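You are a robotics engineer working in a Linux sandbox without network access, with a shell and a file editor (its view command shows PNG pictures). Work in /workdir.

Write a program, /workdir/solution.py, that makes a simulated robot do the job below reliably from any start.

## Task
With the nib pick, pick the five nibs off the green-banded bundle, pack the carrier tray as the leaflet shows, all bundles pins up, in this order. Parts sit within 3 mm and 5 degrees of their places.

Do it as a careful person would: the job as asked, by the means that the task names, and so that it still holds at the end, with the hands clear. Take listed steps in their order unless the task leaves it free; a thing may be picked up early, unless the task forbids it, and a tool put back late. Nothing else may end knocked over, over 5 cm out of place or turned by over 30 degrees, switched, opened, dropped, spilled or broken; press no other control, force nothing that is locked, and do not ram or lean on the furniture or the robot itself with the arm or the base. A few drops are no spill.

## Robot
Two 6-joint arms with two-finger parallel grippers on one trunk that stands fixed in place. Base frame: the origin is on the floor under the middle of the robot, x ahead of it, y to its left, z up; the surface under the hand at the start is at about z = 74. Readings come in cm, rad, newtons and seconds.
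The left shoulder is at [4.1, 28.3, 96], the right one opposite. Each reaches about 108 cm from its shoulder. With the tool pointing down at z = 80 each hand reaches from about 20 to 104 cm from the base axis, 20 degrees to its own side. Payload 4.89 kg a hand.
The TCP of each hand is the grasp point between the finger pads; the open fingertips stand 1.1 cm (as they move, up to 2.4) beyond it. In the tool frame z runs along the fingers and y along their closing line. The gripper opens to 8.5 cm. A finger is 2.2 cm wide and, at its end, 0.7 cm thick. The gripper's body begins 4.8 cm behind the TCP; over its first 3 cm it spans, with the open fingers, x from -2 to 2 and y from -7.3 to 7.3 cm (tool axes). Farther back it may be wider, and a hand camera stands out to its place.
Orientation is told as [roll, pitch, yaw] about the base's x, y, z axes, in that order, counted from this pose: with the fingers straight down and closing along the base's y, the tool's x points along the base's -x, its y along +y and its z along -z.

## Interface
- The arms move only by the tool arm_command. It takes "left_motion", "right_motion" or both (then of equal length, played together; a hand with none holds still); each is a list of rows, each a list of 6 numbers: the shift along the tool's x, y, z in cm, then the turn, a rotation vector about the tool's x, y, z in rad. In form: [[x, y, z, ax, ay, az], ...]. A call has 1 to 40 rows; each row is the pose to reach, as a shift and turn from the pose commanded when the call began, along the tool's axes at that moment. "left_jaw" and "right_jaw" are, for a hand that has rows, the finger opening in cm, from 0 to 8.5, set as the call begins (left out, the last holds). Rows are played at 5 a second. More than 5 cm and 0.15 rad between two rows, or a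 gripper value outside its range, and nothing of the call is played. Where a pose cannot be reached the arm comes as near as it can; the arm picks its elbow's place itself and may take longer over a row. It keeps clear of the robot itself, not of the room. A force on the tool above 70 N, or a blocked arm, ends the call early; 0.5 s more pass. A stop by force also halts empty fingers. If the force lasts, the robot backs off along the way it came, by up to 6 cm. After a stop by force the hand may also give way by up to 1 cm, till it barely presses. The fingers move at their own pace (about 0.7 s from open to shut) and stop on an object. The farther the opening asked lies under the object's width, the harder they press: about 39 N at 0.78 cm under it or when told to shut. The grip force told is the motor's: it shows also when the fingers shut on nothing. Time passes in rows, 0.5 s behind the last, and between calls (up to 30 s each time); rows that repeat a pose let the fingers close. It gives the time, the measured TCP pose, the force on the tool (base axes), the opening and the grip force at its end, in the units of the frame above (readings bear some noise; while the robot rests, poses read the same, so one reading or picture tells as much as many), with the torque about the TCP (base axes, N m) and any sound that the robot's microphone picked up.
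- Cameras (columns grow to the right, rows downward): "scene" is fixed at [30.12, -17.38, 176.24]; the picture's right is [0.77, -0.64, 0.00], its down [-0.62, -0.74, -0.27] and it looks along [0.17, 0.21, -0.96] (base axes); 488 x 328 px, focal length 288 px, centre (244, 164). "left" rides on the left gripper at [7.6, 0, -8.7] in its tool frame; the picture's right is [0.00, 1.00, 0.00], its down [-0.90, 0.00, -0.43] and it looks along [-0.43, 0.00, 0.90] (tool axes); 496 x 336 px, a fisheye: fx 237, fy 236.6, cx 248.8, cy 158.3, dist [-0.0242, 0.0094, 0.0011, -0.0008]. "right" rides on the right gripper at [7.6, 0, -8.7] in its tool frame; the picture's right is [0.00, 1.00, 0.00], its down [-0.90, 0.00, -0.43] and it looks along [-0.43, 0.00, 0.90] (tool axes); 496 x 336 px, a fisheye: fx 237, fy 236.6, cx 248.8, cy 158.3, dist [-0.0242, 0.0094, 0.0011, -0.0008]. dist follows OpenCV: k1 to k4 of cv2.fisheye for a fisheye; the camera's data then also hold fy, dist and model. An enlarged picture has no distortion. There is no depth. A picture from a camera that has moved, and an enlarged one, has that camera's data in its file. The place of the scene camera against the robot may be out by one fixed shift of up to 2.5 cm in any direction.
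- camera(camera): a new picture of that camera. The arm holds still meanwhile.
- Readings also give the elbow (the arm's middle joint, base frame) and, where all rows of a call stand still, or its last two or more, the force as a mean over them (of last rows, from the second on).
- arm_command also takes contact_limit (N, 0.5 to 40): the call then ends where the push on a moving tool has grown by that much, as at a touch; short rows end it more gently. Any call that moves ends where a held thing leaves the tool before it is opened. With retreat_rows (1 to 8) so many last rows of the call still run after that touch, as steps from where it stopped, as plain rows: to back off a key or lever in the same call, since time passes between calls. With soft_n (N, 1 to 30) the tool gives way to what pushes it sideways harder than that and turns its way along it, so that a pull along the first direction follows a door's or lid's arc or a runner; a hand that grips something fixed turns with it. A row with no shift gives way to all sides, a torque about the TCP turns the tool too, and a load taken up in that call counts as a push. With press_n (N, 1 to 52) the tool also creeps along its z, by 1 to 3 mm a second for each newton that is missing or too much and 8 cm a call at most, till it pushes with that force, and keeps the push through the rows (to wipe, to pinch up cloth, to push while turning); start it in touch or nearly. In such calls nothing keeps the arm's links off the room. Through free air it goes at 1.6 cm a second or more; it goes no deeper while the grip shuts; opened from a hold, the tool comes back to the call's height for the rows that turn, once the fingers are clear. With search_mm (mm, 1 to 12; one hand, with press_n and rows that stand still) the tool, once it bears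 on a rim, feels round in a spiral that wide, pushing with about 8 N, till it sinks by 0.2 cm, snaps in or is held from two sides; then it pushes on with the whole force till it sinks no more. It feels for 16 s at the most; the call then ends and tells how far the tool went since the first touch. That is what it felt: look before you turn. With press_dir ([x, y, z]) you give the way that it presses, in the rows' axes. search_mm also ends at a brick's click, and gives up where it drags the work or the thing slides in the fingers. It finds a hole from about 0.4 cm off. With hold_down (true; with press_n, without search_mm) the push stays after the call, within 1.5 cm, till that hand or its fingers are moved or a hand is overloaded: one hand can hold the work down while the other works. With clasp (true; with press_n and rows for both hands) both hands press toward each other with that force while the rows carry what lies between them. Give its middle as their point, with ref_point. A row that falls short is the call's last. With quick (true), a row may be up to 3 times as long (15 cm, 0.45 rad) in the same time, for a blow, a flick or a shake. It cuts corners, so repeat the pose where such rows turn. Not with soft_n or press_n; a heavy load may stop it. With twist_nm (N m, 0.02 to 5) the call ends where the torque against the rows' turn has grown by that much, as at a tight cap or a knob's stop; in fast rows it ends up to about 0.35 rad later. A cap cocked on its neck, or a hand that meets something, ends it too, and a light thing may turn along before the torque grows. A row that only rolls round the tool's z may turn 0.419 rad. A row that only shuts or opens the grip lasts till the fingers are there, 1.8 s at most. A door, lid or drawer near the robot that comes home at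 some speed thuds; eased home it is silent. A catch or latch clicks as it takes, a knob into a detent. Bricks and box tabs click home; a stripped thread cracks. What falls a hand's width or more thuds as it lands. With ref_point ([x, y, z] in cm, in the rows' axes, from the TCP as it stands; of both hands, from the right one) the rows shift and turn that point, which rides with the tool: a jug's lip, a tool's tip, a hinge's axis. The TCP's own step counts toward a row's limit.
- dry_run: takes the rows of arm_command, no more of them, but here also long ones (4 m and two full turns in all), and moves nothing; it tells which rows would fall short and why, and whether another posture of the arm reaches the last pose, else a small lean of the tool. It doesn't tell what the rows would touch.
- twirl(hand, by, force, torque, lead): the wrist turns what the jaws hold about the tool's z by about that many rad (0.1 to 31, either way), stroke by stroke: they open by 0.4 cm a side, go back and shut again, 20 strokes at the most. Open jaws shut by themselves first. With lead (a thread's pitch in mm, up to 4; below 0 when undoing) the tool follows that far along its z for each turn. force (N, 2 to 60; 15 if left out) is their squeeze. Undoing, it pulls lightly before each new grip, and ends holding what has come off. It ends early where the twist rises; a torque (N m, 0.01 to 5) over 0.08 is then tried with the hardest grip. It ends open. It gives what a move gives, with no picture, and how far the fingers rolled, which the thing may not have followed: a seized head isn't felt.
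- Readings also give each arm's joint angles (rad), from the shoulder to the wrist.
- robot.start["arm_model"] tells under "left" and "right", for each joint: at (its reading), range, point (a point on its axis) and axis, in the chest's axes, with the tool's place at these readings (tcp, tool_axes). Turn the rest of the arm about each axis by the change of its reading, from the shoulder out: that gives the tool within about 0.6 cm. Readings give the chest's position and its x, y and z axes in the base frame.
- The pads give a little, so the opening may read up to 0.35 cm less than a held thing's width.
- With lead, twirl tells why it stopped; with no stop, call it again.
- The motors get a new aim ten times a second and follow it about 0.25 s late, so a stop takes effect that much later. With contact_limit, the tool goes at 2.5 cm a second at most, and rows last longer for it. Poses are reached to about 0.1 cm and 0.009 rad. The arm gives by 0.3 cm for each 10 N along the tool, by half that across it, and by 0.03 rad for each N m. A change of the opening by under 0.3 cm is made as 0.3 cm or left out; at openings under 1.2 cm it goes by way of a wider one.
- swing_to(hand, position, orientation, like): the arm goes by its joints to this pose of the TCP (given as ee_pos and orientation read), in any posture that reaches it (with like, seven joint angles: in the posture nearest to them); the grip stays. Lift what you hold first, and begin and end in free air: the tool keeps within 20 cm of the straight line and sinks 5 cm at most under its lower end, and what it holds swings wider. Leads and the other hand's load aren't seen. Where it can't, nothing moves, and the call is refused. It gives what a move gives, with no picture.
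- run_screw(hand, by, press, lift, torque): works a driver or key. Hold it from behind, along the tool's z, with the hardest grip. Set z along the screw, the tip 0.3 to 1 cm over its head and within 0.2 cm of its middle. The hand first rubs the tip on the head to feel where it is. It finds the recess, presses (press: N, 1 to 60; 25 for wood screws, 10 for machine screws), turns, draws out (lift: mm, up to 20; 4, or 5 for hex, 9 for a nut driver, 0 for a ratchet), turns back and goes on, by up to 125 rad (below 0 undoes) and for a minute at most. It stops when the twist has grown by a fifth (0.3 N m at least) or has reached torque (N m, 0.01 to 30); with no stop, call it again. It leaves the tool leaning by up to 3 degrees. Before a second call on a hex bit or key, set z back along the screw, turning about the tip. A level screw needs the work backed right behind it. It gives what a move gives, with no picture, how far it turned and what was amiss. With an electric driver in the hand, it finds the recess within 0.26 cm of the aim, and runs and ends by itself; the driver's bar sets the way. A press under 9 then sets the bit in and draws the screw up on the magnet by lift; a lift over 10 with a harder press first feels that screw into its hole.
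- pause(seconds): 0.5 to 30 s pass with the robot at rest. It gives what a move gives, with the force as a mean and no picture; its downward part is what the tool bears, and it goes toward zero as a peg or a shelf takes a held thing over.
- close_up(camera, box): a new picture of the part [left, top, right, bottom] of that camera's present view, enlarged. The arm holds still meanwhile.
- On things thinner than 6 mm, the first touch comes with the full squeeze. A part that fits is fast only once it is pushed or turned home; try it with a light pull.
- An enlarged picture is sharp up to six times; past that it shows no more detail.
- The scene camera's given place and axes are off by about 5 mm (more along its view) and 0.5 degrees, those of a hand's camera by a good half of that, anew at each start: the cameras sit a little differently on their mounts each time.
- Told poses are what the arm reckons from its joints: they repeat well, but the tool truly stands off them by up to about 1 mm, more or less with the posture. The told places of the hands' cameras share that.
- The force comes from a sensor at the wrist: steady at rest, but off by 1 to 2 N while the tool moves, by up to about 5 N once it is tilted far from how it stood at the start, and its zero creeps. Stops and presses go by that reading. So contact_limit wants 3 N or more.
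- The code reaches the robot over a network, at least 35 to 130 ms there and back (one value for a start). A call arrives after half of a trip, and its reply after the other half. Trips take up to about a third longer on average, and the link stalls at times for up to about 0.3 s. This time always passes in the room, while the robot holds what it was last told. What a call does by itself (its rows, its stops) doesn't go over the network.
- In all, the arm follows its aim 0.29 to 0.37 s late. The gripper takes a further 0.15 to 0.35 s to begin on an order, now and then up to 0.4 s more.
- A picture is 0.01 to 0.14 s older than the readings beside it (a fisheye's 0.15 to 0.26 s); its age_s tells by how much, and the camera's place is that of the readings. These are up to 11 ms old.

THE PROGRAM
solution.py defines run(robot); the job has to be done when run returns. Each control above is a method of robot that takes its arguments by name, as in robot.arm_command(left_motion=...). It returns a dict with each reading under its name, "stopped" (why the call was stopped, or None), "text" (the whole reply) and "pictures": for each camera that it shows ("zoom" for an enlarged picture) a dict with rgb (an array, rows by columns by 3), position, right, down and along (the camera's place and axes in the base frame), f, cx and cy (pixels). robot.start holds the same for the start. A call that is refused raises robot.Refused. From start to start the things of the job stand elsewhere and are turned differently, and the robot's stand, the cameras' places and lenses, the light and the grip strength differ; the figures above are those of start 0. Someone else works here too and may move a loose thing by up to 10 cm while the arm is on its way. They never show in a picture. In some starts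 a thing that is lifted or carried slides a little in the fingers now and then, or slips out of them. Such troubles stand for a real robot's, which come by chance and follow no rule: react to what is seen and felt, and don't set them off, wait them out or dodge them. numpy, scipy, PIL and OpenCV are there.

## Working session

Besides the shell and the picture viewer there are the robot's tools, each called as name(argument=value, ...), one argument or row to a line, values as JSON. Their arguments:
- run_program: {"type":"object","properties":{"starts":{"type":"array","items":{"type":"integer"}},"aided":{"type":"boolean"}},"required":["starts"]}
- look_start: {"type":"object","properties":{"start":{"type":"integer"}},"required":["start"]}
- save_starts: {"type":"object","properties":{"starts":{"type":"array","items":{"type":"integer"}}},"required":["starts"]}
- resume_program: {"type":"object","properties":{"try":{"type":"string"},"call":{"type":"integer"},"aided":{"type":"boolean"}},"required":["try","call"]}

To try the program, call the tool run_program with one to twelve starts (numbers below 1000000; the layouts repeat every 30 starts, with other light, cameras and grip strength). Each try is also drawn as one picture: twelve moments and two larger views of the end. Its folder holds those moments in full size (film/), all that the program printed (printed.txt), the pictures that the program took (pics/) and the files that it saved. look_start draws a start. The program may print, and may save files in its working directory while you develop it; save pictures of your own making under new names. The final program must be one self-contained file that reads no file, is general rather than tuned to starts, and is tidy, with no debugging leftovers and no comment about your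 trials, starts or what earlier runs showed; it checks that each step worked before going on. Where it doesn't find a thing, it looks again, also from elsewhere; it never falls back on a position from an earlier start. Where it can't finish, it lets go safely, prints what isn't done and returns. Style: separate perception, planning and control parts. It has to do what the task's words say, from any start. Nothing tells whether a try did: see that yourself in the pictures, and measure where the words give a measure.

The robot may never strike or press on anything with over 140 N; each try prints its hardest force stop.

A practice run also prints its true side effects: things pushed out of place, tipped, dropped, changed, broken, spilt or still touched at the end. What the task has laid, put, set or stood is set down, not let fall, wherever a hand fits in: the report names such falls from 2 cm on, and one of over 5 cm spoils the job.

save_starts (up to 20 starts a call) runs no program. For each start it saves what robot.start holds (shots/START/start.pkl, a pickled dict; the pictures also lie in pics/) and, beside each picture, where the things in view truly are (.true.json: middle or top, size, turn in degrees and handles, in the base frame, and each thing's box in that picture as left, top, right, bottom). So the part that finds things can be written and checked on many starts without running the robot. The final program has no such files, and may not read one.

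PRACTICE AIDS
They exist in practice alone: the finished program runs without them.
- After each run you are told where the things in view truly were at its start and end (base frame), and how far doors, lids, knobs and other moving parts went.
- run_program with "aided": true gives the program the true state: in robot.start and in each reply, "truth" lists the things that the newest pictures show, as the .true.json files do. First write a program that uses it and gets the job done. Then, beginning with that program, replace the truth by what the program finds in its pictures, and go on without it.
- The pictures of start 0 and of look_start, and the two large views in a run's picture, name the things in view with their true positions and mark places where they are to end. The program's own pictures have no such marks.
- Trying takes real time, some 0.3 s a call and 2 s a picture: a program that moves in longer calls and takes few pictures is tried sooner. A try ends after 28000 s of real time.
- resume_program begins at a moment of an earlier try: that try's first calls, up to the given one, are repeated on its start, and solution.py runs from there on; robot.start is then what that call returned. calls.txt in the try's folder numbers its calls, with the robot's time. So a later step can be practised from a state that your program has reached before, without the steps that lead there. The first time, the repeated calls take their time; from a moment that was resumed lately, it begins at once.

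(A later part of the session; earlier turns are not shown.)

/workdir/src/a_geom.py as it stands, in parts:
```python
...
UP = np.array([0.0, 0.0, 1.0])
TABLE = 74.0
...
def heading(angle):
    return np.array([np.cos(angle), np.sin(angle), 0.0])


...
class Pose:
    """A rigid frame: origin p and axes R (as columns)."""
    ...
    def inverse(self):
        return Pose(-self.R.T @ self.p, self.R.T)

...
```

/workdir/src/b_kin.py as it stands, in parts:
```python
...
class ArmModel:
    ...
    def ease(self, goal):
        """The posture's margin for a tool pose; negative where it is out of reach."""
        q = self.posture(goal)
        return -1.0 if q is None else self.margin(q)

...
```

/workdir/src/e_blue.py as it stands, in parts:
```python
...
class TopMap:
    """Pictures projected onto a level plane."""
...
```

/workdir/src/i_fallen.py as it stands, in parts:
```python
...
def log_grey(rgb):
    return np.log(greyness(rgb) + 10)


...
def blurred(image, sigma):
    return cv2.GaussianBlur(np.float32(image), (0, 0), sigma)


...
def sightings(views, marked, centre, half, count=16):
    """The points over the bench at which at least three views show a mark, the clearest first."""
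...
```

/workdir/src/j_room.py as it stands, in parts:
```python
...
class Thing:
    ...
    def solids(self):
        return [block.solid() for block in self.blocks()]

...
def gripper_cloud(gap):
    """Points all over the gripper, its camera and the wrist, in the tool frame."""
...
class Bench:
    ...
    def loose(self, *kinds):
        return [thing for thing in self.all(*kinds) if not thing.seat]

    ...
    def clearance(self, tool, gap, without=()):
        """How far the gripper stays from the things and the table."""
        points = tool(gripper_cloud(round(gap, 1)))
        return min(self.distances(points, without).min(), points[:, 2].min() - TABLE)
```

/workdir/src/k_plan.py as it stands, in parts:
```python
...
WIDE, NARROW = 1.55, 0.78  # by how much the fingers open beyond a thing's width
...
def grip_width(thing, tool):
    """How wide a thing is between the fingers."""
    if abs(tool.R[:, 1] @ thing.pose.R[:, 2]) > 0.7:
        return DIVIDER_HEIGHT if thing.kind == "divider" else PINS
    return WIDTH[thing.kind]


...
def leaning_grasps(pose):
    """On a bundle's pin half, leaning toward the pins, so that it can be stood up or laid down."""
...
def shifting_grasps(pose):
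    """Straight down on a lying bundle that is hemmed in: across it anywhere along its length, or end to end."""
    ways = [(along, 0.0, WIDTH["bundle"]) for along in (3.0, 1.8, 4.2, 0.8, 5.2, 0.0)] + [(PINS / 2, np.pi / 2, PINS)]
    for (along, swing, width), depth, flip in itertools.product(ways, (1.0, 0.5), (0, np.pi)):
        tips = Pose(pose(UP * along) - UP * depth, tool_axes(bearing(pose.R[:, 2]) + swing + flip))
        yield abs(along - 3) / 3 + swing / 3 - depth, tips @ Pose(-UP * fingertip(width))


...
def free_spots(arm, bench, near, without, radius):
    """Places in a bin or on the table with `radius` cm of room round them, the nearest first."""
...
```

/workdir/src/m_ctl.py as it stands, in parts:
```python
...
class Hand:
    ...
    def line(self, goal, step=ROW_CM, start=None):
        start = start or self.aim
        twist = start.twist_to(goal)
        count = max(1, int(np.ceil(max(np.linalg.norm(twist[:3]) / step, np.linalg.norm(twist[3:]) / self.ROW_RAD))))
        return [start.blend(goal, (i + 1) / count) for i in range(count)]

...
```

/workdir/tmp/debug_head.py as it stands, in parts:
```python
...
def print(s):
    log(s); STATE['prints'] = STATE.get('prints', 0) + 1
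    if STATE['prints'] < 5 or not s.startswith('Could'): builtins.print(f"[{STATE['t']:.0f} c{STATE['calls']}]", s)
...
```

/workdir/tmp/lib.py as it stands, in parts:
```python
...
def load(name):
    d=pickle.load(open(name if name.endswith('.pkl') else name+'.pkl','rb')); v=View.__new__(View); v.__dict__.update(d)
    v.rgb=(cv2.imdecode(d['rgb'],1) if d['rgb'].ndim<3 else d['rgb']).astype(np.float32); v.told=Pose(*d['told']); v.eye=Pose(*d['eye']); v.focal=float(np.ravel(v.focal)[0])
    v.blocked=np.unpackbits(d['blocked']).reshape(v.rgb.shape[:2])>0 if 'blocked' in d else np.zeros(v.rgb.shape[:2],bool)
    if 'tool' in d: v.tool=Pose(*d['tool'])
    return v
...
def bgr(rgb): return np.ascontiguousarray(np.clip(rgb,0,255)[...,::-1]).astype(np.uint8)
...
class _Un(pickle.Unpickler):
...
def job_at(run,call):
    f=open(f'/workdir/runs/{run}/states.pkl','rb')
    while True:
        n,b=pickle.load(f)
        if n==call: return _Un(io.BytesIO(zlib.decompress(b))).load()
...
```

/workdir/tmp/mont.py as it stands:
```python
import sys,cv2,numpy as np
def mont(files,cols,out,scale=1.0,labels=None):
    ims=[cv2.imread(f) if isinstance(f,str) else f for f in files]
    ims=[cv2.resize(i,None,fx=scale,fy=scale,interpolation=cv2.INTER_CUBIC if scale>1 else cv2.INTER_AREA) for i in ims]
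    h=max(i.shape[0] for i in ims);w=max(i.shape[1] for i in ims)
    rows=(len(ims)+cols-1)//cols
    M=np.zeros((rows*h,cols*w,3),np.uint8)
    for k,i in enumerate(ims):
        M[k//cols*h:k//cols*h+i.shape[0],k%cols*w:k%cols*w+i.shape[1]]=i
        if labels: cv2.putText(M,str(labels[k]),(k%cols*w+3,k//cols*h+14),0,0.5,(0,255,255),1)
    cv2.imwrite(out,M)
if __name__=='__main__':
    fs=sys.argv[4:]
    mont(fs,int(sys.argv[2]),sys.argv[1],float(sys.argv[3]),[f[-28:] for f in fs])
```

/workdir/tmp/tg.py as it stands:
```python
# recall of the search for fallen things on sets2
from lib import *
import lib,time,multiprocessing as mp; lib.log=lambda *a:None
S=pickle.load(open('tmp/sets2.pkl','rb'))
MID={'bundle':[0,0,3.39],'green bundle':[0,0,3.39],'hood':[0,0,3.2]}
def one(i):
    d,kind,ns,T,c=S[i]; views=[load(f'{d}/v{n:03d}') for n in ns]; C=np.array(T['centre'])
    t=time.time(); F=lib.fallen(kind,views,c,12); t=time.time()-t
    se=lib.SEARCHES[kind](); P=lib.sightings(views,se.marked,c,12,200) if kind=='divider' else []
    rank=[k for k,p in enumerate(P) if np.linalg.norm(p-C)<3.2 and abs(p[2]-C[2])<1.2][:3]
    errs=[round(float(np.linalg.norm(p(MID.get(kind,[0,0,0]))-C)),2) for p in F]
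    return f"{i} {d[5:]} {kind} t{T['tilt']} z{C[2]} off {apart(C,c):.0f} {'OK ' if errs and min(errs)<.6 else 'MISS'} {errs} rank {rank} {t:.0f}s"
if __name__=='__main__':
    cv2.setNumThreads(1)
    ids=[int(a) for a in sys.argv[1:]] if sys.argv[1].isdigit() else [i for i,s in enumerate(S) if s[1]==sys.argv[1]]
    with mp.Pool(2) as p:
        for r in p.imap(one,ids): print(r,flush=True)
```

View /workdir/tmp/o.png

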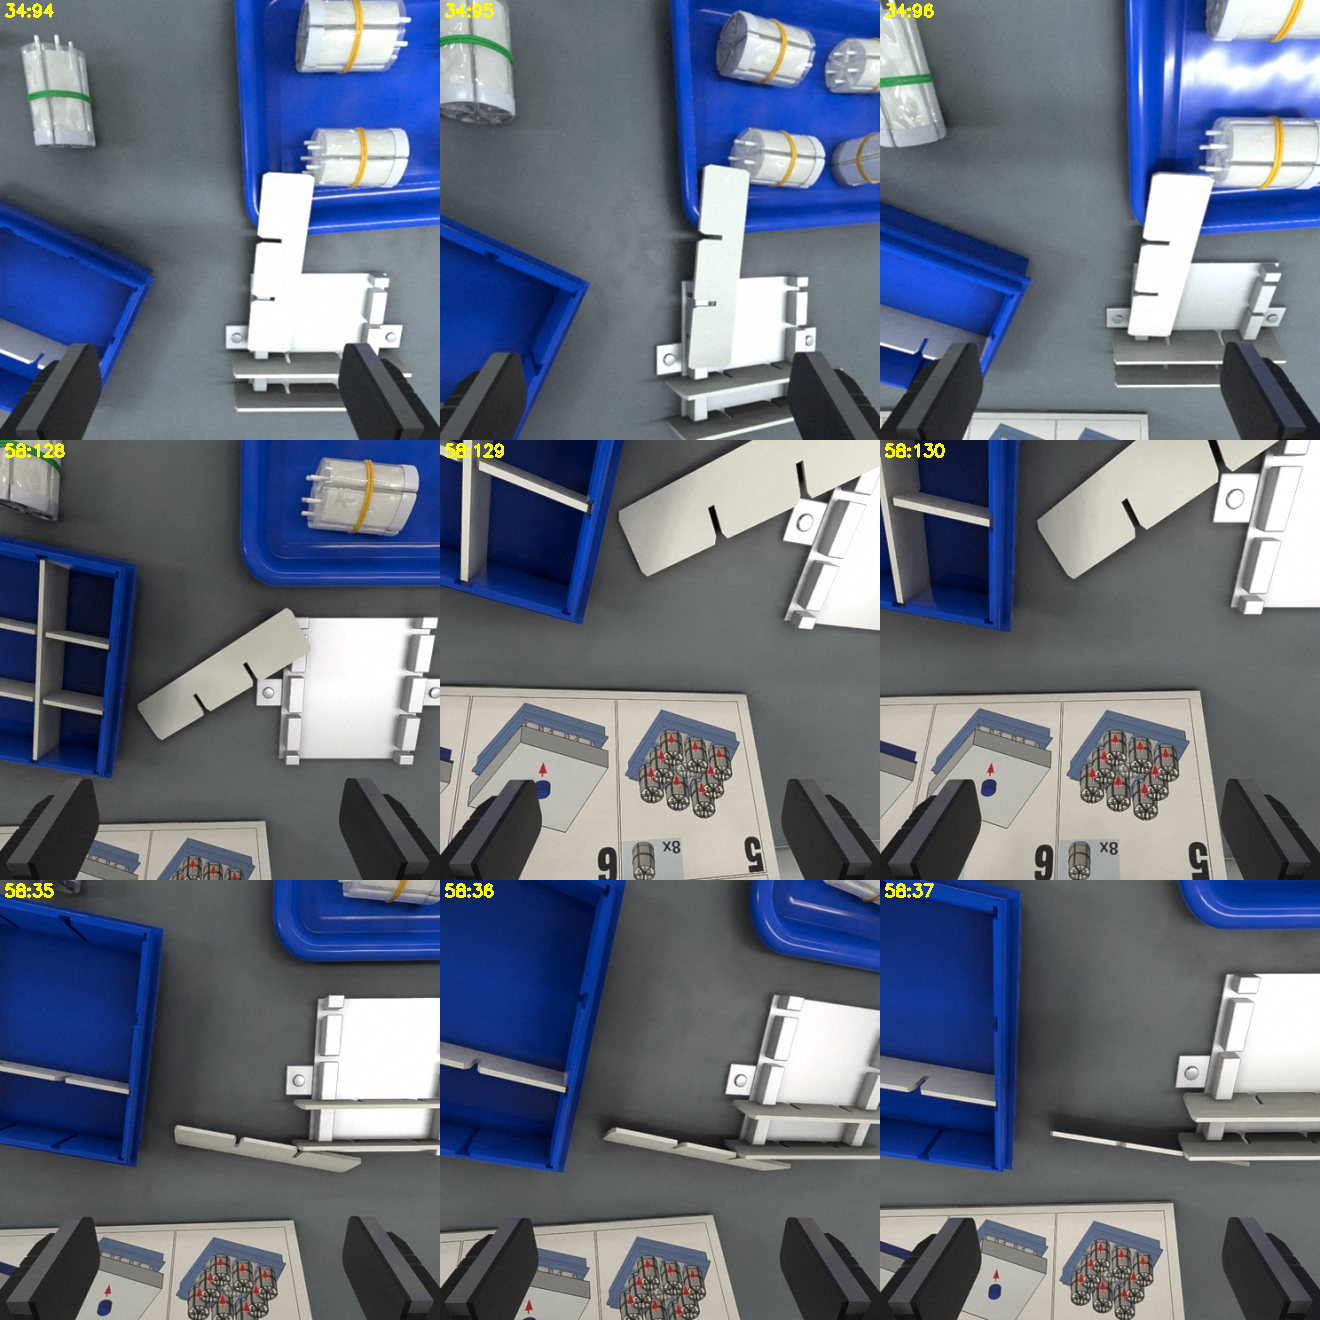

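```bash
cd /workdir && cat src/c_view.py | sed -n 1,75p; cat > tmp/th.py <<'EOF'
from lib import *
S=pickle.load(open('tmp/sets2.pkl','rb'))
disc=lambda d: cv2.getStructuringElement(cv2.MORPH_ELLIPSE,(int(d)|1,)*2)
def mk(D,tol,cap):
    def slots(rgb,scale):
        level=np.float32(log_grey(rgb)); closed=cv2.morphologyEx(level,cv2.MORPH_CLOSE,disc(0.9*scale))
        spread=cv2.morphologyEx(closed,cv2.MORPH_GRADIENT,disc(D*scale))
        return 12*blurred(np.minimum(closed-level,cap)*np.exp(-spread/tol),0.25*scale)
    return slots
M=[mk(1.2,.1,.5),mk(1.6,.1,.5),mk(1.2,.2,.4),mk(.8,.1,.5),mk(1.6,.25,.5)]
for i in [0,1,3,6,8,22,26,28,31,33,36,44,73,74,102,104,108,114,117,119]:
    d,kind,ns,T,c=S[i]; views=[load(f'{d}/v{n:03d}') for n in ns]; C=np.array(T['centre']); o=[]
    h=heading(np.radians(T['yaw']))
    for m in M:
        P=sightings(views,m,c,12,200)
        o.append(([k for k,p in enumerate(P) if min(np.linalg.norm(p-C-s*2.5*h) for s in(-1,1))<1.7][:2],len(P)))
    print(i,T['tilt'],*o)
EOF
python3 tmp/th.py
```

```text
# ------------------------------------------------------ perception: pictures

class View:
    """An enlarged picture with the place of the camera that took it."""

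    def __init__(self, picture, correction=np.zeros(6)):
        self.rgb = np.asarray(picture["rgb"]).astype(np.float32)
        self.told = camera_pose(picture)
        self.eye = self.told.nudged(correction)
        self.focal = float(picture["f"])
        self.centre = np.array([picture["cx"], picture["cy"]]) - 0.5
        self.size = np.array(self.rgb.shape[1::-1])
        self.blocked = np.zeros(self.rgb.shape[:2], bool)

    def seen_in(self, frame):
        """The same picture, with its camera given in another frame."""
        view = copy.copy(self)
        view.eye = frame.inverse() @ self.eye
        return view

    def project(self, points, eye=None):
        q = (eye or self.eye).local(points)
        return self.centre + self.focal * q[..., :2] / np.maximum(q[..., 2:], 0.1)

    def rays(self, pixels):
        q = (np.asarray(pixels, float) - self.centre) / self.focal
        rays = np.concatenate([q, np.ones_like(q[..., :1])], axis=-1) @ self.eye.R.T
        return rays / np.linalg.norm(rays, axis=-1, keepdims=True)

    def on_plane(self, pixels, point, normal=UP):
        rays = self.rays(pixels)
        return self.eye.p + rays * ((np.asarray(point) - self.eye.p) @ normal / (rays @ normal))[..., None]

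    def at_height(self, pixels, z):
        return self.on_plane(pixels, UP * z)

    def scale(self, point):
        """Pixels per cm at a point."""
        return self.focal / self.eye.local(point)[..., 2]

    def sample(self, pixels, image=None):
        image = self.rgb if image is None else image
        pixels = np.asarray(pixels, np.float32)
        flat = pixels.reshape(-1, 2)
        padded = np.vstack([flat, np.zeros((-len(flat) % 512 + 512, 2), np.float32)]).reshape(-1, 512, 2)
        values = cv2.remap(image, padded, None, cv2.INTER_LINEAR, borderMode=cv2.BORDER_REPLICATE)
        return values.reshape((-1,) + image.shape[2:])[:len(flat)].reshape(pixels.shape[:-1] + image.shape[2:])

    def silhouette(self, solids, margin=0.0):
        """The pixels that the convex solids cover, grown by `margin` pixels."""
        mask = np.zeros(self.rgb.shape[:2], np.uint8)
        for solid in solids:
            corners = np.clip(self.project(solid), -20000, 20000).round().astype(np.int32)
            cv2.fillConvexPoly(mask, cv2.convexHull(corners), 1)
        if margin < 1 or not mask.any():
            return mask > 0
        return cv2.distanceTransform(1 - mask, cv2.DIST_L2, 3) <= margin

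    def shows(self, pixels, hidden=False, border=3):
        """Which pixels lie in the picture and are hidden neither by the gripper nor by `hidden`."""
        inside = np.all((pixels >= border) & (pixels <= self.size - 1 - border), axis=-1)
        column, row = np.moveaxis(np.clip(pixels, 0, self.size - 1).round().astype(int), -1, 0)
        return inside & ~(self.blocked | hidden)[row, column]


def camera_pose(picture):
    axes = np.column_stack([picture["right"], picture["down"], picture["along"]])
    return Pose(picture["position"], Rotation.from_matrix(axes).as_matrix())


def triangulate(views, pixels):
    """The point nearest to the sight lines through the given pixels."""
    A, b = np.zeros((3, 3)), np.zeros(3)
0 90 ([0, 1], 44) ([0, 1], 13) ([0, 1], 154) ([0, 1], 200) ([0, 1], 112)
1 90 ([0, 1], 28) ([0, 1], 3) ([0, 1], 163) ([0, 1], 183) ([0, 1], 115)
3 179 ([], 32) ([], 9) ([], 115) ([], 170) ([], 69)
6 90 ([0, 1], 58) ([0, 1], 20) ([0, 1], 176) ([0, 1], 200) ([0, 1], 126)
8 90 ([0, 1], 74) ([0, 1], 17) ([0, 1], 200) ([0, 1], 200) ([0, 1], 154)
22 89 ([0, 1], 76) ([0, 1], 36) ([0, 1], 132) ([0, 1], 200) ([0, 1], 110)
26 90 ([0, 1], 46) ([0, 1], 18) ([0, 1], 166) ([0, 1], 200) ([0, 1], 123)
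28 90 ([0, 1], 68) ([0, 1], 18) ([0, 1], 196) ([0, 1], 200) ([0, 1], 138)
31 90 ([0, 1], 51) ([0, 1], 15) ([0, 3], 172) ([0, 3], 200) ([0, 3], 113)
33 90 ([0, 2], 60) ([0, 1], 17) ([0, 2], 181) ([0, 2], 200) ([0, 2], 127)
36 90 ([0, 2], 43) ([0, 2], 10) ([0, 2], 178) ([0, 4], 200) ([0, 2], 115)
44 0 ([], 37) ([], 13) ([], 94) ([131], 143) ([], 77)
73 90 ([0, 1], 17) ([0, 1], 4) ([0, 1], 52) ([2, 5], 86) ([0, 1], 33)
74 3 ([], 30) ([], 8) ([], 57) ([116], 119) ([], 41)
102 32 ([], 48) ([], 28) ([], 75) ([], 162) ([], 51)
104 32 ([], 22) ([], 5) ([], 82) ([131], 153) ([], 60)
108 32 ([27], 42) ([], 13) ([19, 55], 84) ([24, 50], 122) ([33], 50)
114 86 ([0], 28) ([0], 2) ([0], 52) ([2], 88) ([0], 34)
117 86 ([0, 1], 17) ([0, 1], 4) ([0, 3], 55) ([3, 13], 98) ([0, 2], 36)
119 86 ([0, 1], 51) ([0, 1], 17) ([0, 1], 84) ([0, 2], 157) ([0, 1], 57)
```

```bash
cd /workdir && f(){ grep -v "^\[.*\] fallen" runs/024_start$1/log.txt | cut -c1-200 | awk -F'[[ ]' "\$2>=$2" | grep -vE "  at |refit|inserted|seen tray|looked" | head -$3; echo; }; f 58 826 30; grep -h "round hood" runs/024*/log.txt | cut -c1-170; grep -h "Could" runs/024*/log.txt | sed -E 's/^[^:]*: //' | cut -c1-70 | sort | uniq -c | sort -rn
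```

```text
[826 c299 v100] gap 0.27
[832 c303 v101]   seen divider [79.14  4.39 81.91] change [-0.01  0.06  0.02] [ 0.1 -0.  -0.1] vs truth [-0.06  0.09  0.01] yaw -10.5/169.0 tilt 0.1/180
[840 c306 v102]    reply left stopped in row 29 (left hand): CONTACT [-0.058 -0.045 -0.89 ] [ 0.7  0.3 -0.3] 0.27 []
[840 c306 v102] lowered divider -0.01
[847 c312 v104]   seen divider [79.36  4.34 76.3 ] change [-0.01 -0.03  0.  ] [ 0.   0.  -0.1] vs truth [-0.04  0.04  0.  ] yaw -11.1/169.0 tilt 0.0/180
[847 c312 v104] misfit divider 0.03
[847 c312 v104] take divider [87.178 28.934 76.1  ] [87.178 28.934 78.893] [ 0.  0. -1.] 1.85
[852 c314 v105]   seen divider [87.16 29.   75.9 ] change [-0.02  0.07 -0.2 ] [0.  0.  0.1] vs truth [ 0.16  0.   -0.4 ] yaw 90.0/-90.0 tilt 0.0/175
[859 c317 v105] gap 0.27
[867 c321 v105] Could not yet fit the dividers: the divider slipped out of the left hand.
[882 c329 v109] round divider LEVEL [93.3  7.9 76.1] t180 (err 13.63 t0) STEREO
[882 c329 v109] take divider [93.294  7.871 76.1  ] [93.033  7.853 78.872] [ 0.159  0.011 -0.987] 2.0889773099213698
[902 c331 v110] Could not yet fit the dividers: the divider is not where it was.
[920 c339 v114] round divider LEVEL STEREO
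[943 c347 v118] round divider LEVEL STEREO
[967 c355 v122] round divider LEVEL STEREO
[998 c363 v126] round divider LEVEL [80.8 17.7 74.1] t90 (err 0.96 t86) STEREO
[998 c363 v126] take divider [80.819 17.708 74.15 ] [77.488 23.055 76.391] [ 0.  0. -1.] 4.58
[1018 c366 v127] Could not yet fit the dividers: the divider is not where it was.
[1034 c374 v131] round divider LEVEL [93.1 14.2 76.1] t180 (err 12.87 t86) STEREO
[1034 c374 v131] take divider [93.063 14.173 76.1  ] [92.932 14.163 78.888] [ 0.08   0.006 -0.997] 1.9698720409537733
[1049 c376 v132] Could not yet fit the dividers: the divider is not where it was.
[1067 c384 v136] round divider LEVEL STEREO
[1092 c392 v140] round divider LEVEL STEREO
[1120 c400 v144] round divider LEVEL STEREO
[1146 c408 v148] round divider LEVEL STEREO [80.7 17.6 75.2] t86 (err 0.12 t86)
[1146 c408 v148] take divider [80.734 17.608 75.214] [80.747 17.365 76.958] [-0.007  0.138 -0.99 ] 5.35
[1170 c413 v148] gap 3.78
[1172 c414 v148] Could not yet fit the dividers: a hand cannot reach [89. 29. 79.].
[1172 c414 v148] Could not yet fit the dividers: a hand cannot reach [89. 29. 79.].

[1578 c670 v164] round hood LEVEL STEREO
[1591 c678 v168] round hood LEVEL STEREO
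[1604 c686 v172] round hood LEVEL STEREO
[1623 c694 v176] round hood LEVEL STEREO
[1640 c702 v180] round hood LEVEL STEREO [ 80.2 -11.3  80.5] t26 (err 0.06 t26)
[1692 c723 v184] round hood LEVEL [ 83.9 -19.   77.2] t0 (err 0.07 t0) STEREO [ 83.9 -19.   77.2] t0 (err 0.04 t0)
[1231 c572 v143] round hood LEVEL STEREO [ 86.9 -10.2  79.4] t16 (err 0.06 t15)
[1276 c591 v147] round hood LEVEL [ 88.2 -18.4  77.2] t0 (err 0.10 t0) STEREO [ 88.2 -18.5  77.2] t0 (err 0.09 t0)
[1445 c651 v154] round hood LEVEL STEREO
[1460 c659 v158] round hood LEVEL STEREO
[1478 c667 v162] round hood LEVEL STEREO
[1496 c675 v166] round hood LEVEL STEREO
[1513 c683 v170] round hood LEVEL STEREO [ 82.8 -21.2  80.5] t25 (err 0.17 t24)
[1559 c702 v174] round hood LEVEL [ 82.8 -24.4  77.2] t0 (err 0.10 t0) STEREO [ 82.7 -24.4  77.3] t0 (err 0.13 t0)
[1018 c487 v126] round hood LEVEL [ 85.1 -22.3  77.2] t0 (err 0.07 t0) STEREO [ 85.1 -22.3  77.2] t0 (err 0.06 t0)
[1053 c507 v133] round hood LEVEL STEREO [77.2 -2.3 80.7] t19 (err 0.07 t19)
[1104 c526 v137] round hood LEVEL [ 82.8 -20.8  77.2] t0 (err 0.10 t0) STEREO [ 82.8 -20.8  77.2] t0 (err 0.10 t0)
[1201 c593 v150] round hood LEVEL [ 94.9 -17.8  77.2] t0 (err 0.10 t0) STEREO [ 95.  -17.8  77.3] t0 (err 0.09 t0)
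[1036 c495 v127] round hood LEVEL STEREO [ 86.5 -20.6  78.9] t11 (err 0.04 t12)
[1082 c514 v131] round hood LEVEL [ 89.4 -28.8  77.2] t0 (err 0.07 t0) STEREO [ 89.4 -28.8  77.2] t0 (err 0.04 t0)
     18 the bundle slipped out of the left hand.
     16 the divider slipped out of the left hand.
     16 the bundle slipped out of the right hand.
     14 the left hand was stopped on its way: fell short.
     10 the right hand has no way to grasp the bundle.
      7 the divider is not where it was.
      7 a hand cannot reach [71. 48. 75.].
      6 the hood slipped out of the right hand.
      6 a hand cannot reach [89. 29. 79.].
      5 a divider stood the wrong way up.
      4 the left hand was stopped on its way: stopped in row 27 (left hand): t
      3 the green bundle slipped out of the left hand.
      3 the divider does not go into its place.
      3 the bundle is not where it was.
      2 the left hand was stopped on its way: stopped in row 28 (left hand): t
      2 the fingers did not close on the divider.
      1 the left hand was stopped on its way: stopped in row 18 (left hand): t
      1 the left hand was stopped on its way: stopped in row 10 (left hand): t
      1 the fingers did not close on the hood.
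      1 something is in the way of setting the bundle down.
```

```bash
cd /workdir && cat > tmp/t10.py <<'EOF'
from lib import *
import time
def mapof(b,extra=()):
    s=5; im=np.full((90*s,160*s,3),60,np.uint8); P=lambda p:(int((80-p[1])*s),int((125-p[0])*s))
    for t in b.things:
        for sol in t.solids(): cv2.polylines(im,[cv2.convexHull(np.array([P(p) for p in sol],np.int32))],True,(0,0,255) if t.lost else (255,255,255),1)
    cv2.polylines(im,[np.array([P((x,y)) for y,x in zip(*b.backdrop) if x<200],np.int32)],False,(0,255,255),1); cv2.line(im,P((b.front,80)),P((b.front,-80)),(0,255,0))
    for p in extra: cv2.circle(im,P(p),1,(255,0,255),-1)
    return im
if __name__=='__main__':
  ims=[]
  for run,call in (('024_start48',180),('024_start58',414)):
    j=job_at(run,call); h=j.hands['left']; b=j.bench; t=h.load
    sp=free_spots(h.arm,b,t.middle,[t],3.0); print(len(sp),h.held.p,h.held.R.round(2))
    ims.append(mapof(b,sp[:150]))
  j=job_at('024_start52',536); b=j.bench; t=[t for t in b.loose('bundle')][0]; print(t.middle,t.margin,t.pose.R[:,2]); ims.append(mapof(b))
  for c,tool in shifting_grasps(t.pose):
    op=grip_width(t,tool)+NARROW; print(round(c,2),round(j.hands['right'].arm.ease(tool),2),round(b.clearance(tool,op,[t]),2),end=' | ')
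  ims.append(np.zeros_like(ims[0])); cv2.imwrite('tmp/o.png',np.vstack([np.hstack(ims[:2]),np.hstack(ims[2:])]))
EOF
python3 tmp/t10.py; OMP_NUM_THREADS=1 python3 tmp/tg.py hood
```

```text
77 [ 4.229 -0.     1.78 ] [[-1.  0.  0.]
 [ 0. -0.  1.]
 [ 0.  1.  0.]]
233 [-0.049 -0.     1.784] [[ 1. -0. -0.]
 [ 0.  0.  1.]
 [-0. -1.  0.]]
[ 76.114 -11.506  76.   ] 0.05 [-0.367  0.93   0.   ]
-1.0 1.06 -1.86 | -1.0 1.06 -1.93 | -0.5 1.06 -1.99 | -0.5 1.06 -1.98 | -0.6 1.06 -1.86 | -0.6 1.06 -1.86 | -0.1 1.06 -1.82 | -0.1 1.06 -1.82 | -0.6 1.06 -1.49 | -0.6 1.06 -1.49 | -0.1 1.06 -1.49 | -0.1 1.06 -1.49 | -0.27 1.06 -1.93 | -0.27 1.06 -1.86 | 0.23 1.06 -1.98 | 0.23 1.06 -1.99 | -0.27 1.06 -0.58 | -0.27 1.06 -0.58 | 0.23 1.06 -0.58 | 0.23 1.06 -0.58 | 0.0 1.06 -1.93 | 0.0 1.06 -1.66 | 0.5 1.06 -1.97 | 0.5 1.06 -1.82 | -0.35 0.05 -0.77 | -0.35 1.06 -0.77 | 0.15 0.05 -0.77 | 0.15 1.06 -0.77 | 17 024_start31 hood t26 z80.5 off 6 MISS [] rank [] 6s
18 024_start31 hood t26 z80.5 off 10 MISS [] rank [] 7s
19 024_start31 hood t26 z80.5 off 10 MISS [] rank [] 8s
20 024_start31 hood t26 z80.5 off 2 OK  [0.08] rank [] 4s
21 024_start31 hood t0 z77.2 off 0 OK  [0.04] rank [] 6s
42 024_start35 hood t15 z79.4 off 4 OK  [0.09] rank [] 7s
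43 024_start35 hood t0 z77.2 off 0 OK  [0.09] rank [] 3s
51 024_start39 hood t24 z80.4 off 6 MISS [] rank [] 8s
52 024_start39 hood t24 z80.4 off 9 MISS [] rank [] 6s
53 024_start39 hood t24 z80.4 off 11 MISS [] rank [] 6s
54 024_start39 hood t24 z80.4 off 2 OK  [0.13] rank [] 5s
55 024_start39 hood t0 z77.2 off 0 OK  [0.09] rank [] 5s
60 024_start42 hood t0 z77.2 off 6 OK  [0.05] rank [] 6s
61 024_start42 hood t19 z80.7 off 3 OK  [0.07] rank [] 5s
62 024_start42 hood t0 z77.2 off 0 OK  [0.11] rank [] 4s
70 024_start43 hood t0 z77.2 off 6 OK  [0.06] rank [] 4s
100 024_start57 hood t12 z78.9 off 6 OK  [0.09] rank [] 8s
101 024_start57 hood t0 z77.2 off 0 OK  [0.09] rank [] 3s
```

View /workdir/tmp/o.png

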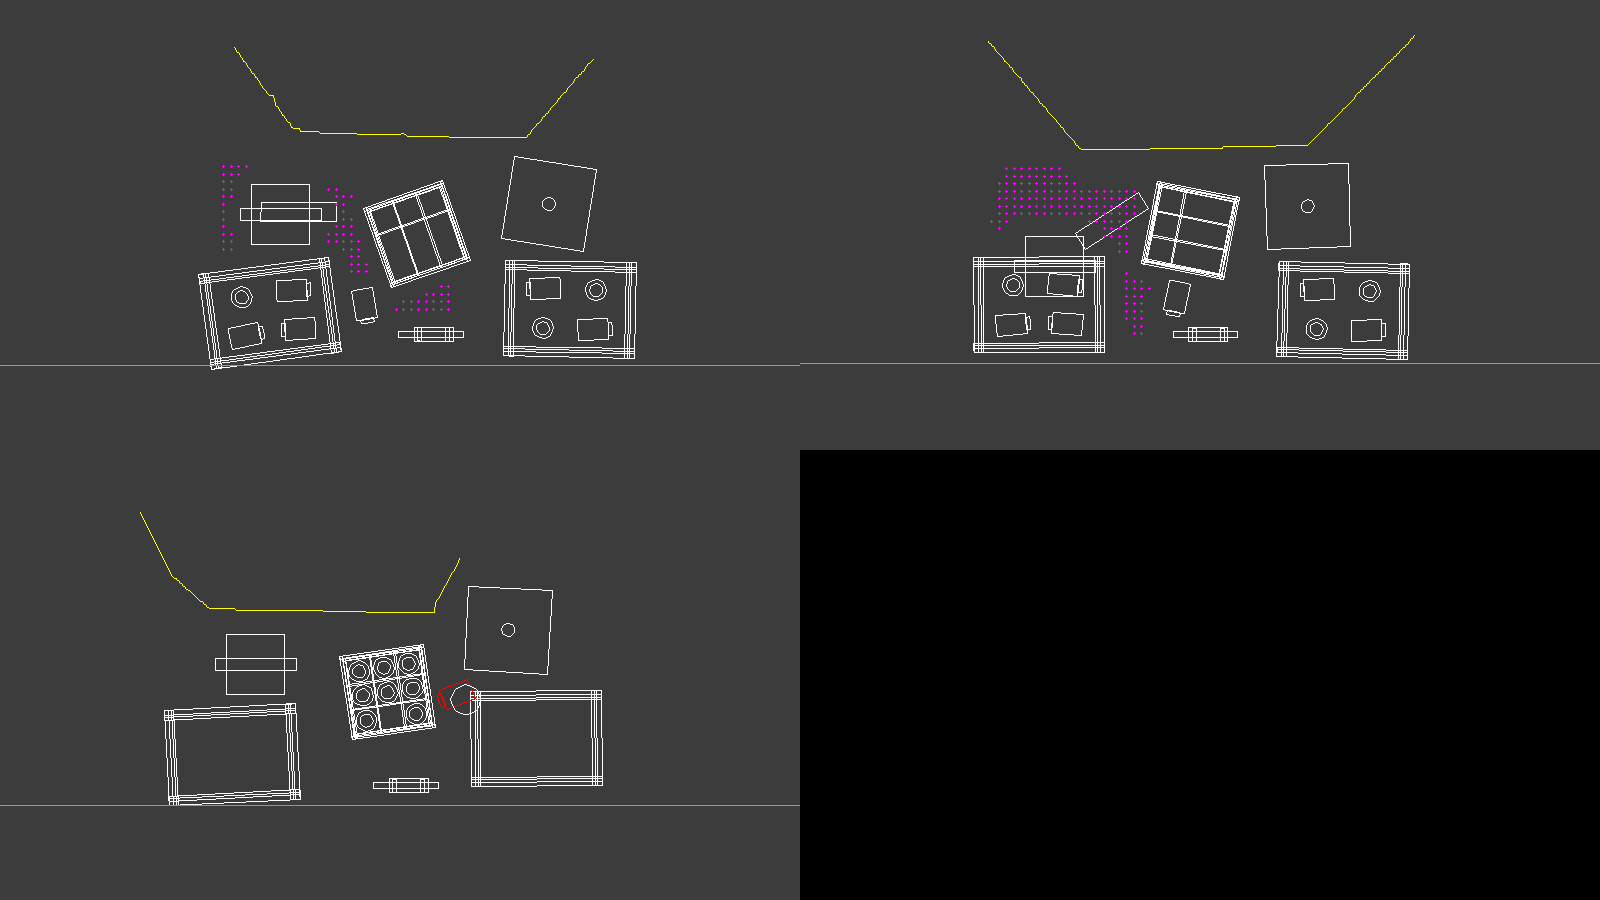

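```bash
cd /workdir && sed -n 75,104p src/c_view.py; grep -n "def pale_shares" -A32 src/*.py | cut -d- -f3- | head -60; grep -B6 -A1 "something is in the way" runs/024_start52/log.txt | cut -c1-200; cat > tmp/t11.py <<'EOF'
from lib import *
ims=[]
for s in (34,35,39,43,48,51):
    V=[load(f'runs/024_start{s}/v{n:03d}') for n in (1,2,3,4)]
    t=TopMap(V,TABLE,np.array([80.,0]),np.array([50.,85.]),0.27)
    im=bgr(t.rgb); im=im if im.shape[1]>im.shape[0] else im.transpose(1,0,2); ims.append(np.ascontiguousarray(im[::-1,::-1]))
    cv2.putText(ims[-1],str(s),(4,16),0,.55,(0,255,255),2)
cv2.imwrite('tmp/o.png',np.vstack([np.hstack(ims[i:i+2]) for i in (0,2,4)]))
EOF
python3 tmp/t11.py
```

```text
    A, b = np.zeros((3, 3)), np.zeros(3)
    for view, pixel in zip(views, pixels):
        ray = view.rays(pixel)
        across = np.eye(3) - np.outer(ray, ray)
        A, b = A + across, b + across @ view.eye.p
    return np.linalg.solve(A, b)


def blueness(rgb):
    return (rgb[..., 2] - np.maximum(rgb[..., 0], 0.6 * rgb[..., 1])) / (rgb[..., 2] + rgb[..., 0] + 20)


def blue_excess(rgb):
    return rgb[..., 2] - rgb[..., 0]


def paleness(rgb):
    return rgb[..., :2].mean(axis=-1)


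def greyness(rgb):
    return rgb.min(axis=-1)


def vividness(rgb):
    return rgb[..., :2].max(axis=-1) - rgb[..., 2]


def warmth(rgb):
    return 250 * (rgb[..., 0] - rgb[..., 2]) / (rgb[..., 0] + rgb[..., 2] + 40)
src/e_blue.py:98:def pale_shares(views, centre, half, front):
    """A top map, and in what share of the views each place behind `front` is clearly paler than the table."""
    pale, seen = 0, 0
    for view in views:
        top = TopMap([view], TABLE + 0.5, centre, half, 0.3)
        grey, neutral = greyness(top.rgb), top.seen & (blueness(top.rgb) < 0.2) & (top.points[..., 0] > front)
        pale, seen = pale + (neutral & (grey > 1.38 * np.percentile(grey[neutral], 35))), seen + top.seen
    return TopMap(views, TABLE + 0.5, centre, half, 0.3), pale / np.maximum(seen, 1)


def backdrop_foot(top, pale):
    """Where wide pale things, such as the leaflet, begin behind the work: arrays of y and of x."""
    patch = np.ones((int(7 / top.step) | 1, int(27 / top.step) | 1), np.uint8)
    wide = pale & (cv2.dilate(np.uint8(top.mean_under(pale, patch) > 0.72), patch) > 0)
    foot = np.where(wide, top.points[..., 0], 500.0).min(axis=0)
    return top.points[0, :, 1], ndimage.minimum_filter1d(ndimage.median_filter(foot, 21), 11)


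def pale_spots(top, pale):
    """Pale patches, each as a level pose with its half length and width."""
    labels, count = ndimage.label(ndimage.binary_dilation(pale, iterations=2))
    spots = []
    for label in range(1, count + 1):
        cells = np.argwhere(pale & (labels == label)).astype(np.float32)
        if len(cells) * top.step ** 2 > 2.5:
            middle, size, angle = cv2.minAreaRect(cells)
            spots.append((Pose(top.point(middle) - UP * 0.5, about_z(np.radians(angle))), np.array(size) * top.step / 2))
    return spots


def glare(view, solids):
    """The pixels on and round white highlights on the solids."""
    inside, grey = view.silhouette(solids), greyness(view.rgb)
[893 c420 v111] take bundle [ 74.44  -10.272  76.   ] [74.314 -9.634 76.8  ] [ 0.094 -0.476 -0.875] 5.58
[914 c423 v112] refit bundle 0.94
[914 c423 v112]   seen bundle [74.35 -9.85 76.  ] change [-0.   -0.01  0.  ] [0.1 0.  0. ] vs truth [-0.05 -0.15 -0.3 ] yaw 0.0/13.0 tilt 90.0/85
[920 c426 v112] gap 4.04
[938 c430 v112]    reply right stopped in row 3 (right hand): CONTACT [ 1.686  0.002 -2.896] [-0.8  0.7  1.6] 4.04 []
[938 c430 v112] set down bundle [ 75.01 -13.18  76.  ] 2.53
[939 c431 v112] Could not yet pack the eight other bundles: something is in the way of setting the bundle down.
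[939 c431 v112]   at persist:2625 > pack_bundles:2753 > pack_bundle:2727 > stand_up:2433 > put_down:2401 > set_down:2379
```

View /workdir/tmp/o.png

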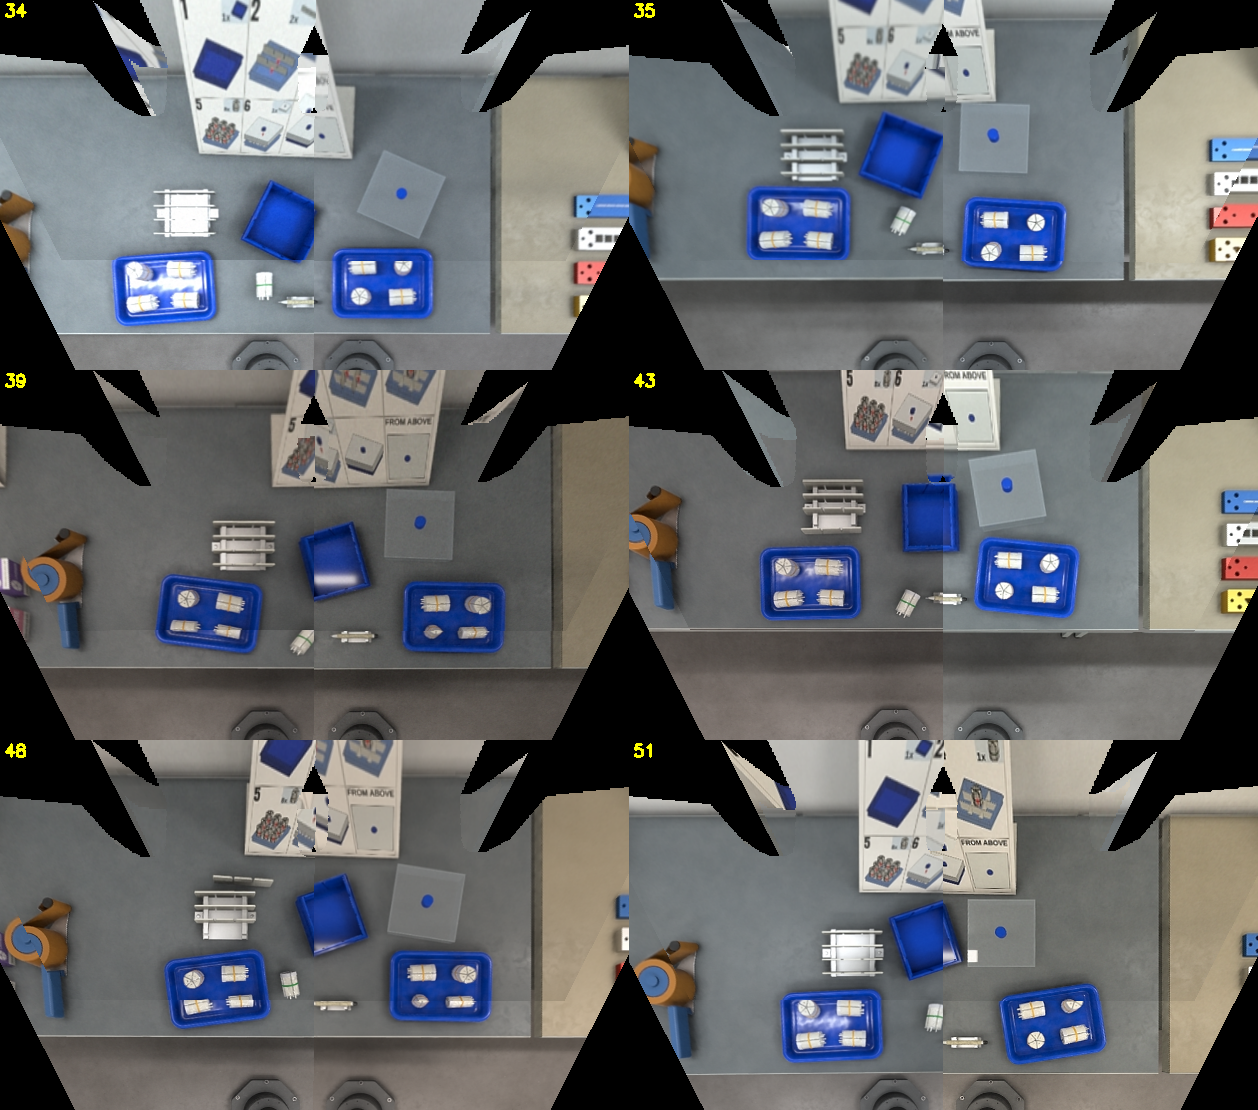

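```bash
cd /workdir && grep -l "robot's body" runs/*/log.txt; cat > tmp/t12.py <<'EOF'
from lib import *
j=job_at('024_start30',351); h=j.hands['left']; print(h.joints,h.pose.p,h.arm.limits.T)
import zlib
# elbow angles over whole runs
for run in ('024_start30','024_start34','024_start51','021_start41','021_start51','020_start10'):
    f=open(f'/workdir/runs/{run}/states.pkl','rb'); Q=[]
    import lib
    while True:
        try: n,b=pickle.load(f)
        except EOFError: break
        if n%2: continue
        J=lib._Un(io.BytesIO(zlib.decompress(b))).load(); Q+=[(round(x.joints[2],2),n) for x in J.hands.values()]
    print(run,sorted(Q)[::-1][:8])
p=Pose([0,0,0],np.column_stack([UP,[0,-1,0],[1,0,0]]))
for c,t in leaning_grasps(p): print(round(c,2),round((p.inverse()@t)(gripper_cloud(5.6))[:,2].min(),2),end=' | ')
EOF
python3 tmp/t12.py
```

```text
runs/024_start30/log.txt
[-0.258  0.45   2.794  3.934  1.166  2.681] [46.99 29.15 84.46] [[-2.967 -1.658  0.035 -1.152 -2.967 -3.054]
 [ 2.967  1.955  2.862  4.765  2.967  3.054]]
024_start30 [(np.float64(2.79), 368), (np.float64(2.79), 366), (np.float64(2.79), 364), (np.float64(2.79), 362), (np.float64(2.79), 360), (np.float64(2.79), 358), (np.float64(2.79), 356), (np.float64(2.79), 354)]
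024_start34 [(np.float64(2.24), 340), (np.float64(2.09), 332), (np.float64(2.04), 360), (np.float64(2.04), 358), (np.float64(2.04), 356), (np.float64(2.04), 316), (np.float64(2.04), 212), (np.float64(2.04), 210)]
024_start51 [(np.float64(2.04), 28), (np.float64(2.04), 26), (np.float64(2.04), 24), (np.float64(2.04), 22), (np.float64(2.04), 20), (np.float64(2.04), 18), (np.float64(2.04), 16), (np.float64(2.04), 14)]
021_start41 [(np.float64(2.7), 302), (np.float64(2.69), 456), (np.float64(2.63), 452), (np.float64(2.62), 454), (np.float64(2.59), 486), (np.float64(2.58), 298), (np.float64(2.56), 300), (np.float64(2.52), 332)]
021_start51 [(np.float64(2.62), 322), (np.float64(2.61), 292), (np.float64(2.6), 352), (np.float64(2.58), 318), (np.float64(2.58), 290), (np.float64(2.57), 320), (np.float64(2.53), 288), (np.float64(2.49), 348)]
020_start10 [(np.float64(2.37), 500), (np.float64(2.35), 530), (np.float64(2.31), 498), (np.float64(2.3), 496), (np.float64(2.3), 60), (np.float64(2.29), 622), (np.float64(2.28), 62), (np.float64(2.24), 526)]
-1.53 2.13 | -1.17 2.13 | -1.18 1.43 | -0.82 1.43 | -0.98 2.13 | -0.62 2.13 | -1.22 2.11 | -0.92 2.24 | -0.87 1.41 | -0.57 1.54 | -0.67 2.11 | -0.37 2.24 | -1.27 2.07 | -0.87 2.07 | -0.92 1.37 | -0.52 1.37 | -0.72 2.07 | -0.32 2.07 | -0.91 0.45 | -0.67 2.38 | -0.56 -0.25 | -0.32 1.68 | -0.36 0.45 | -0.12 2.38 | 
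```

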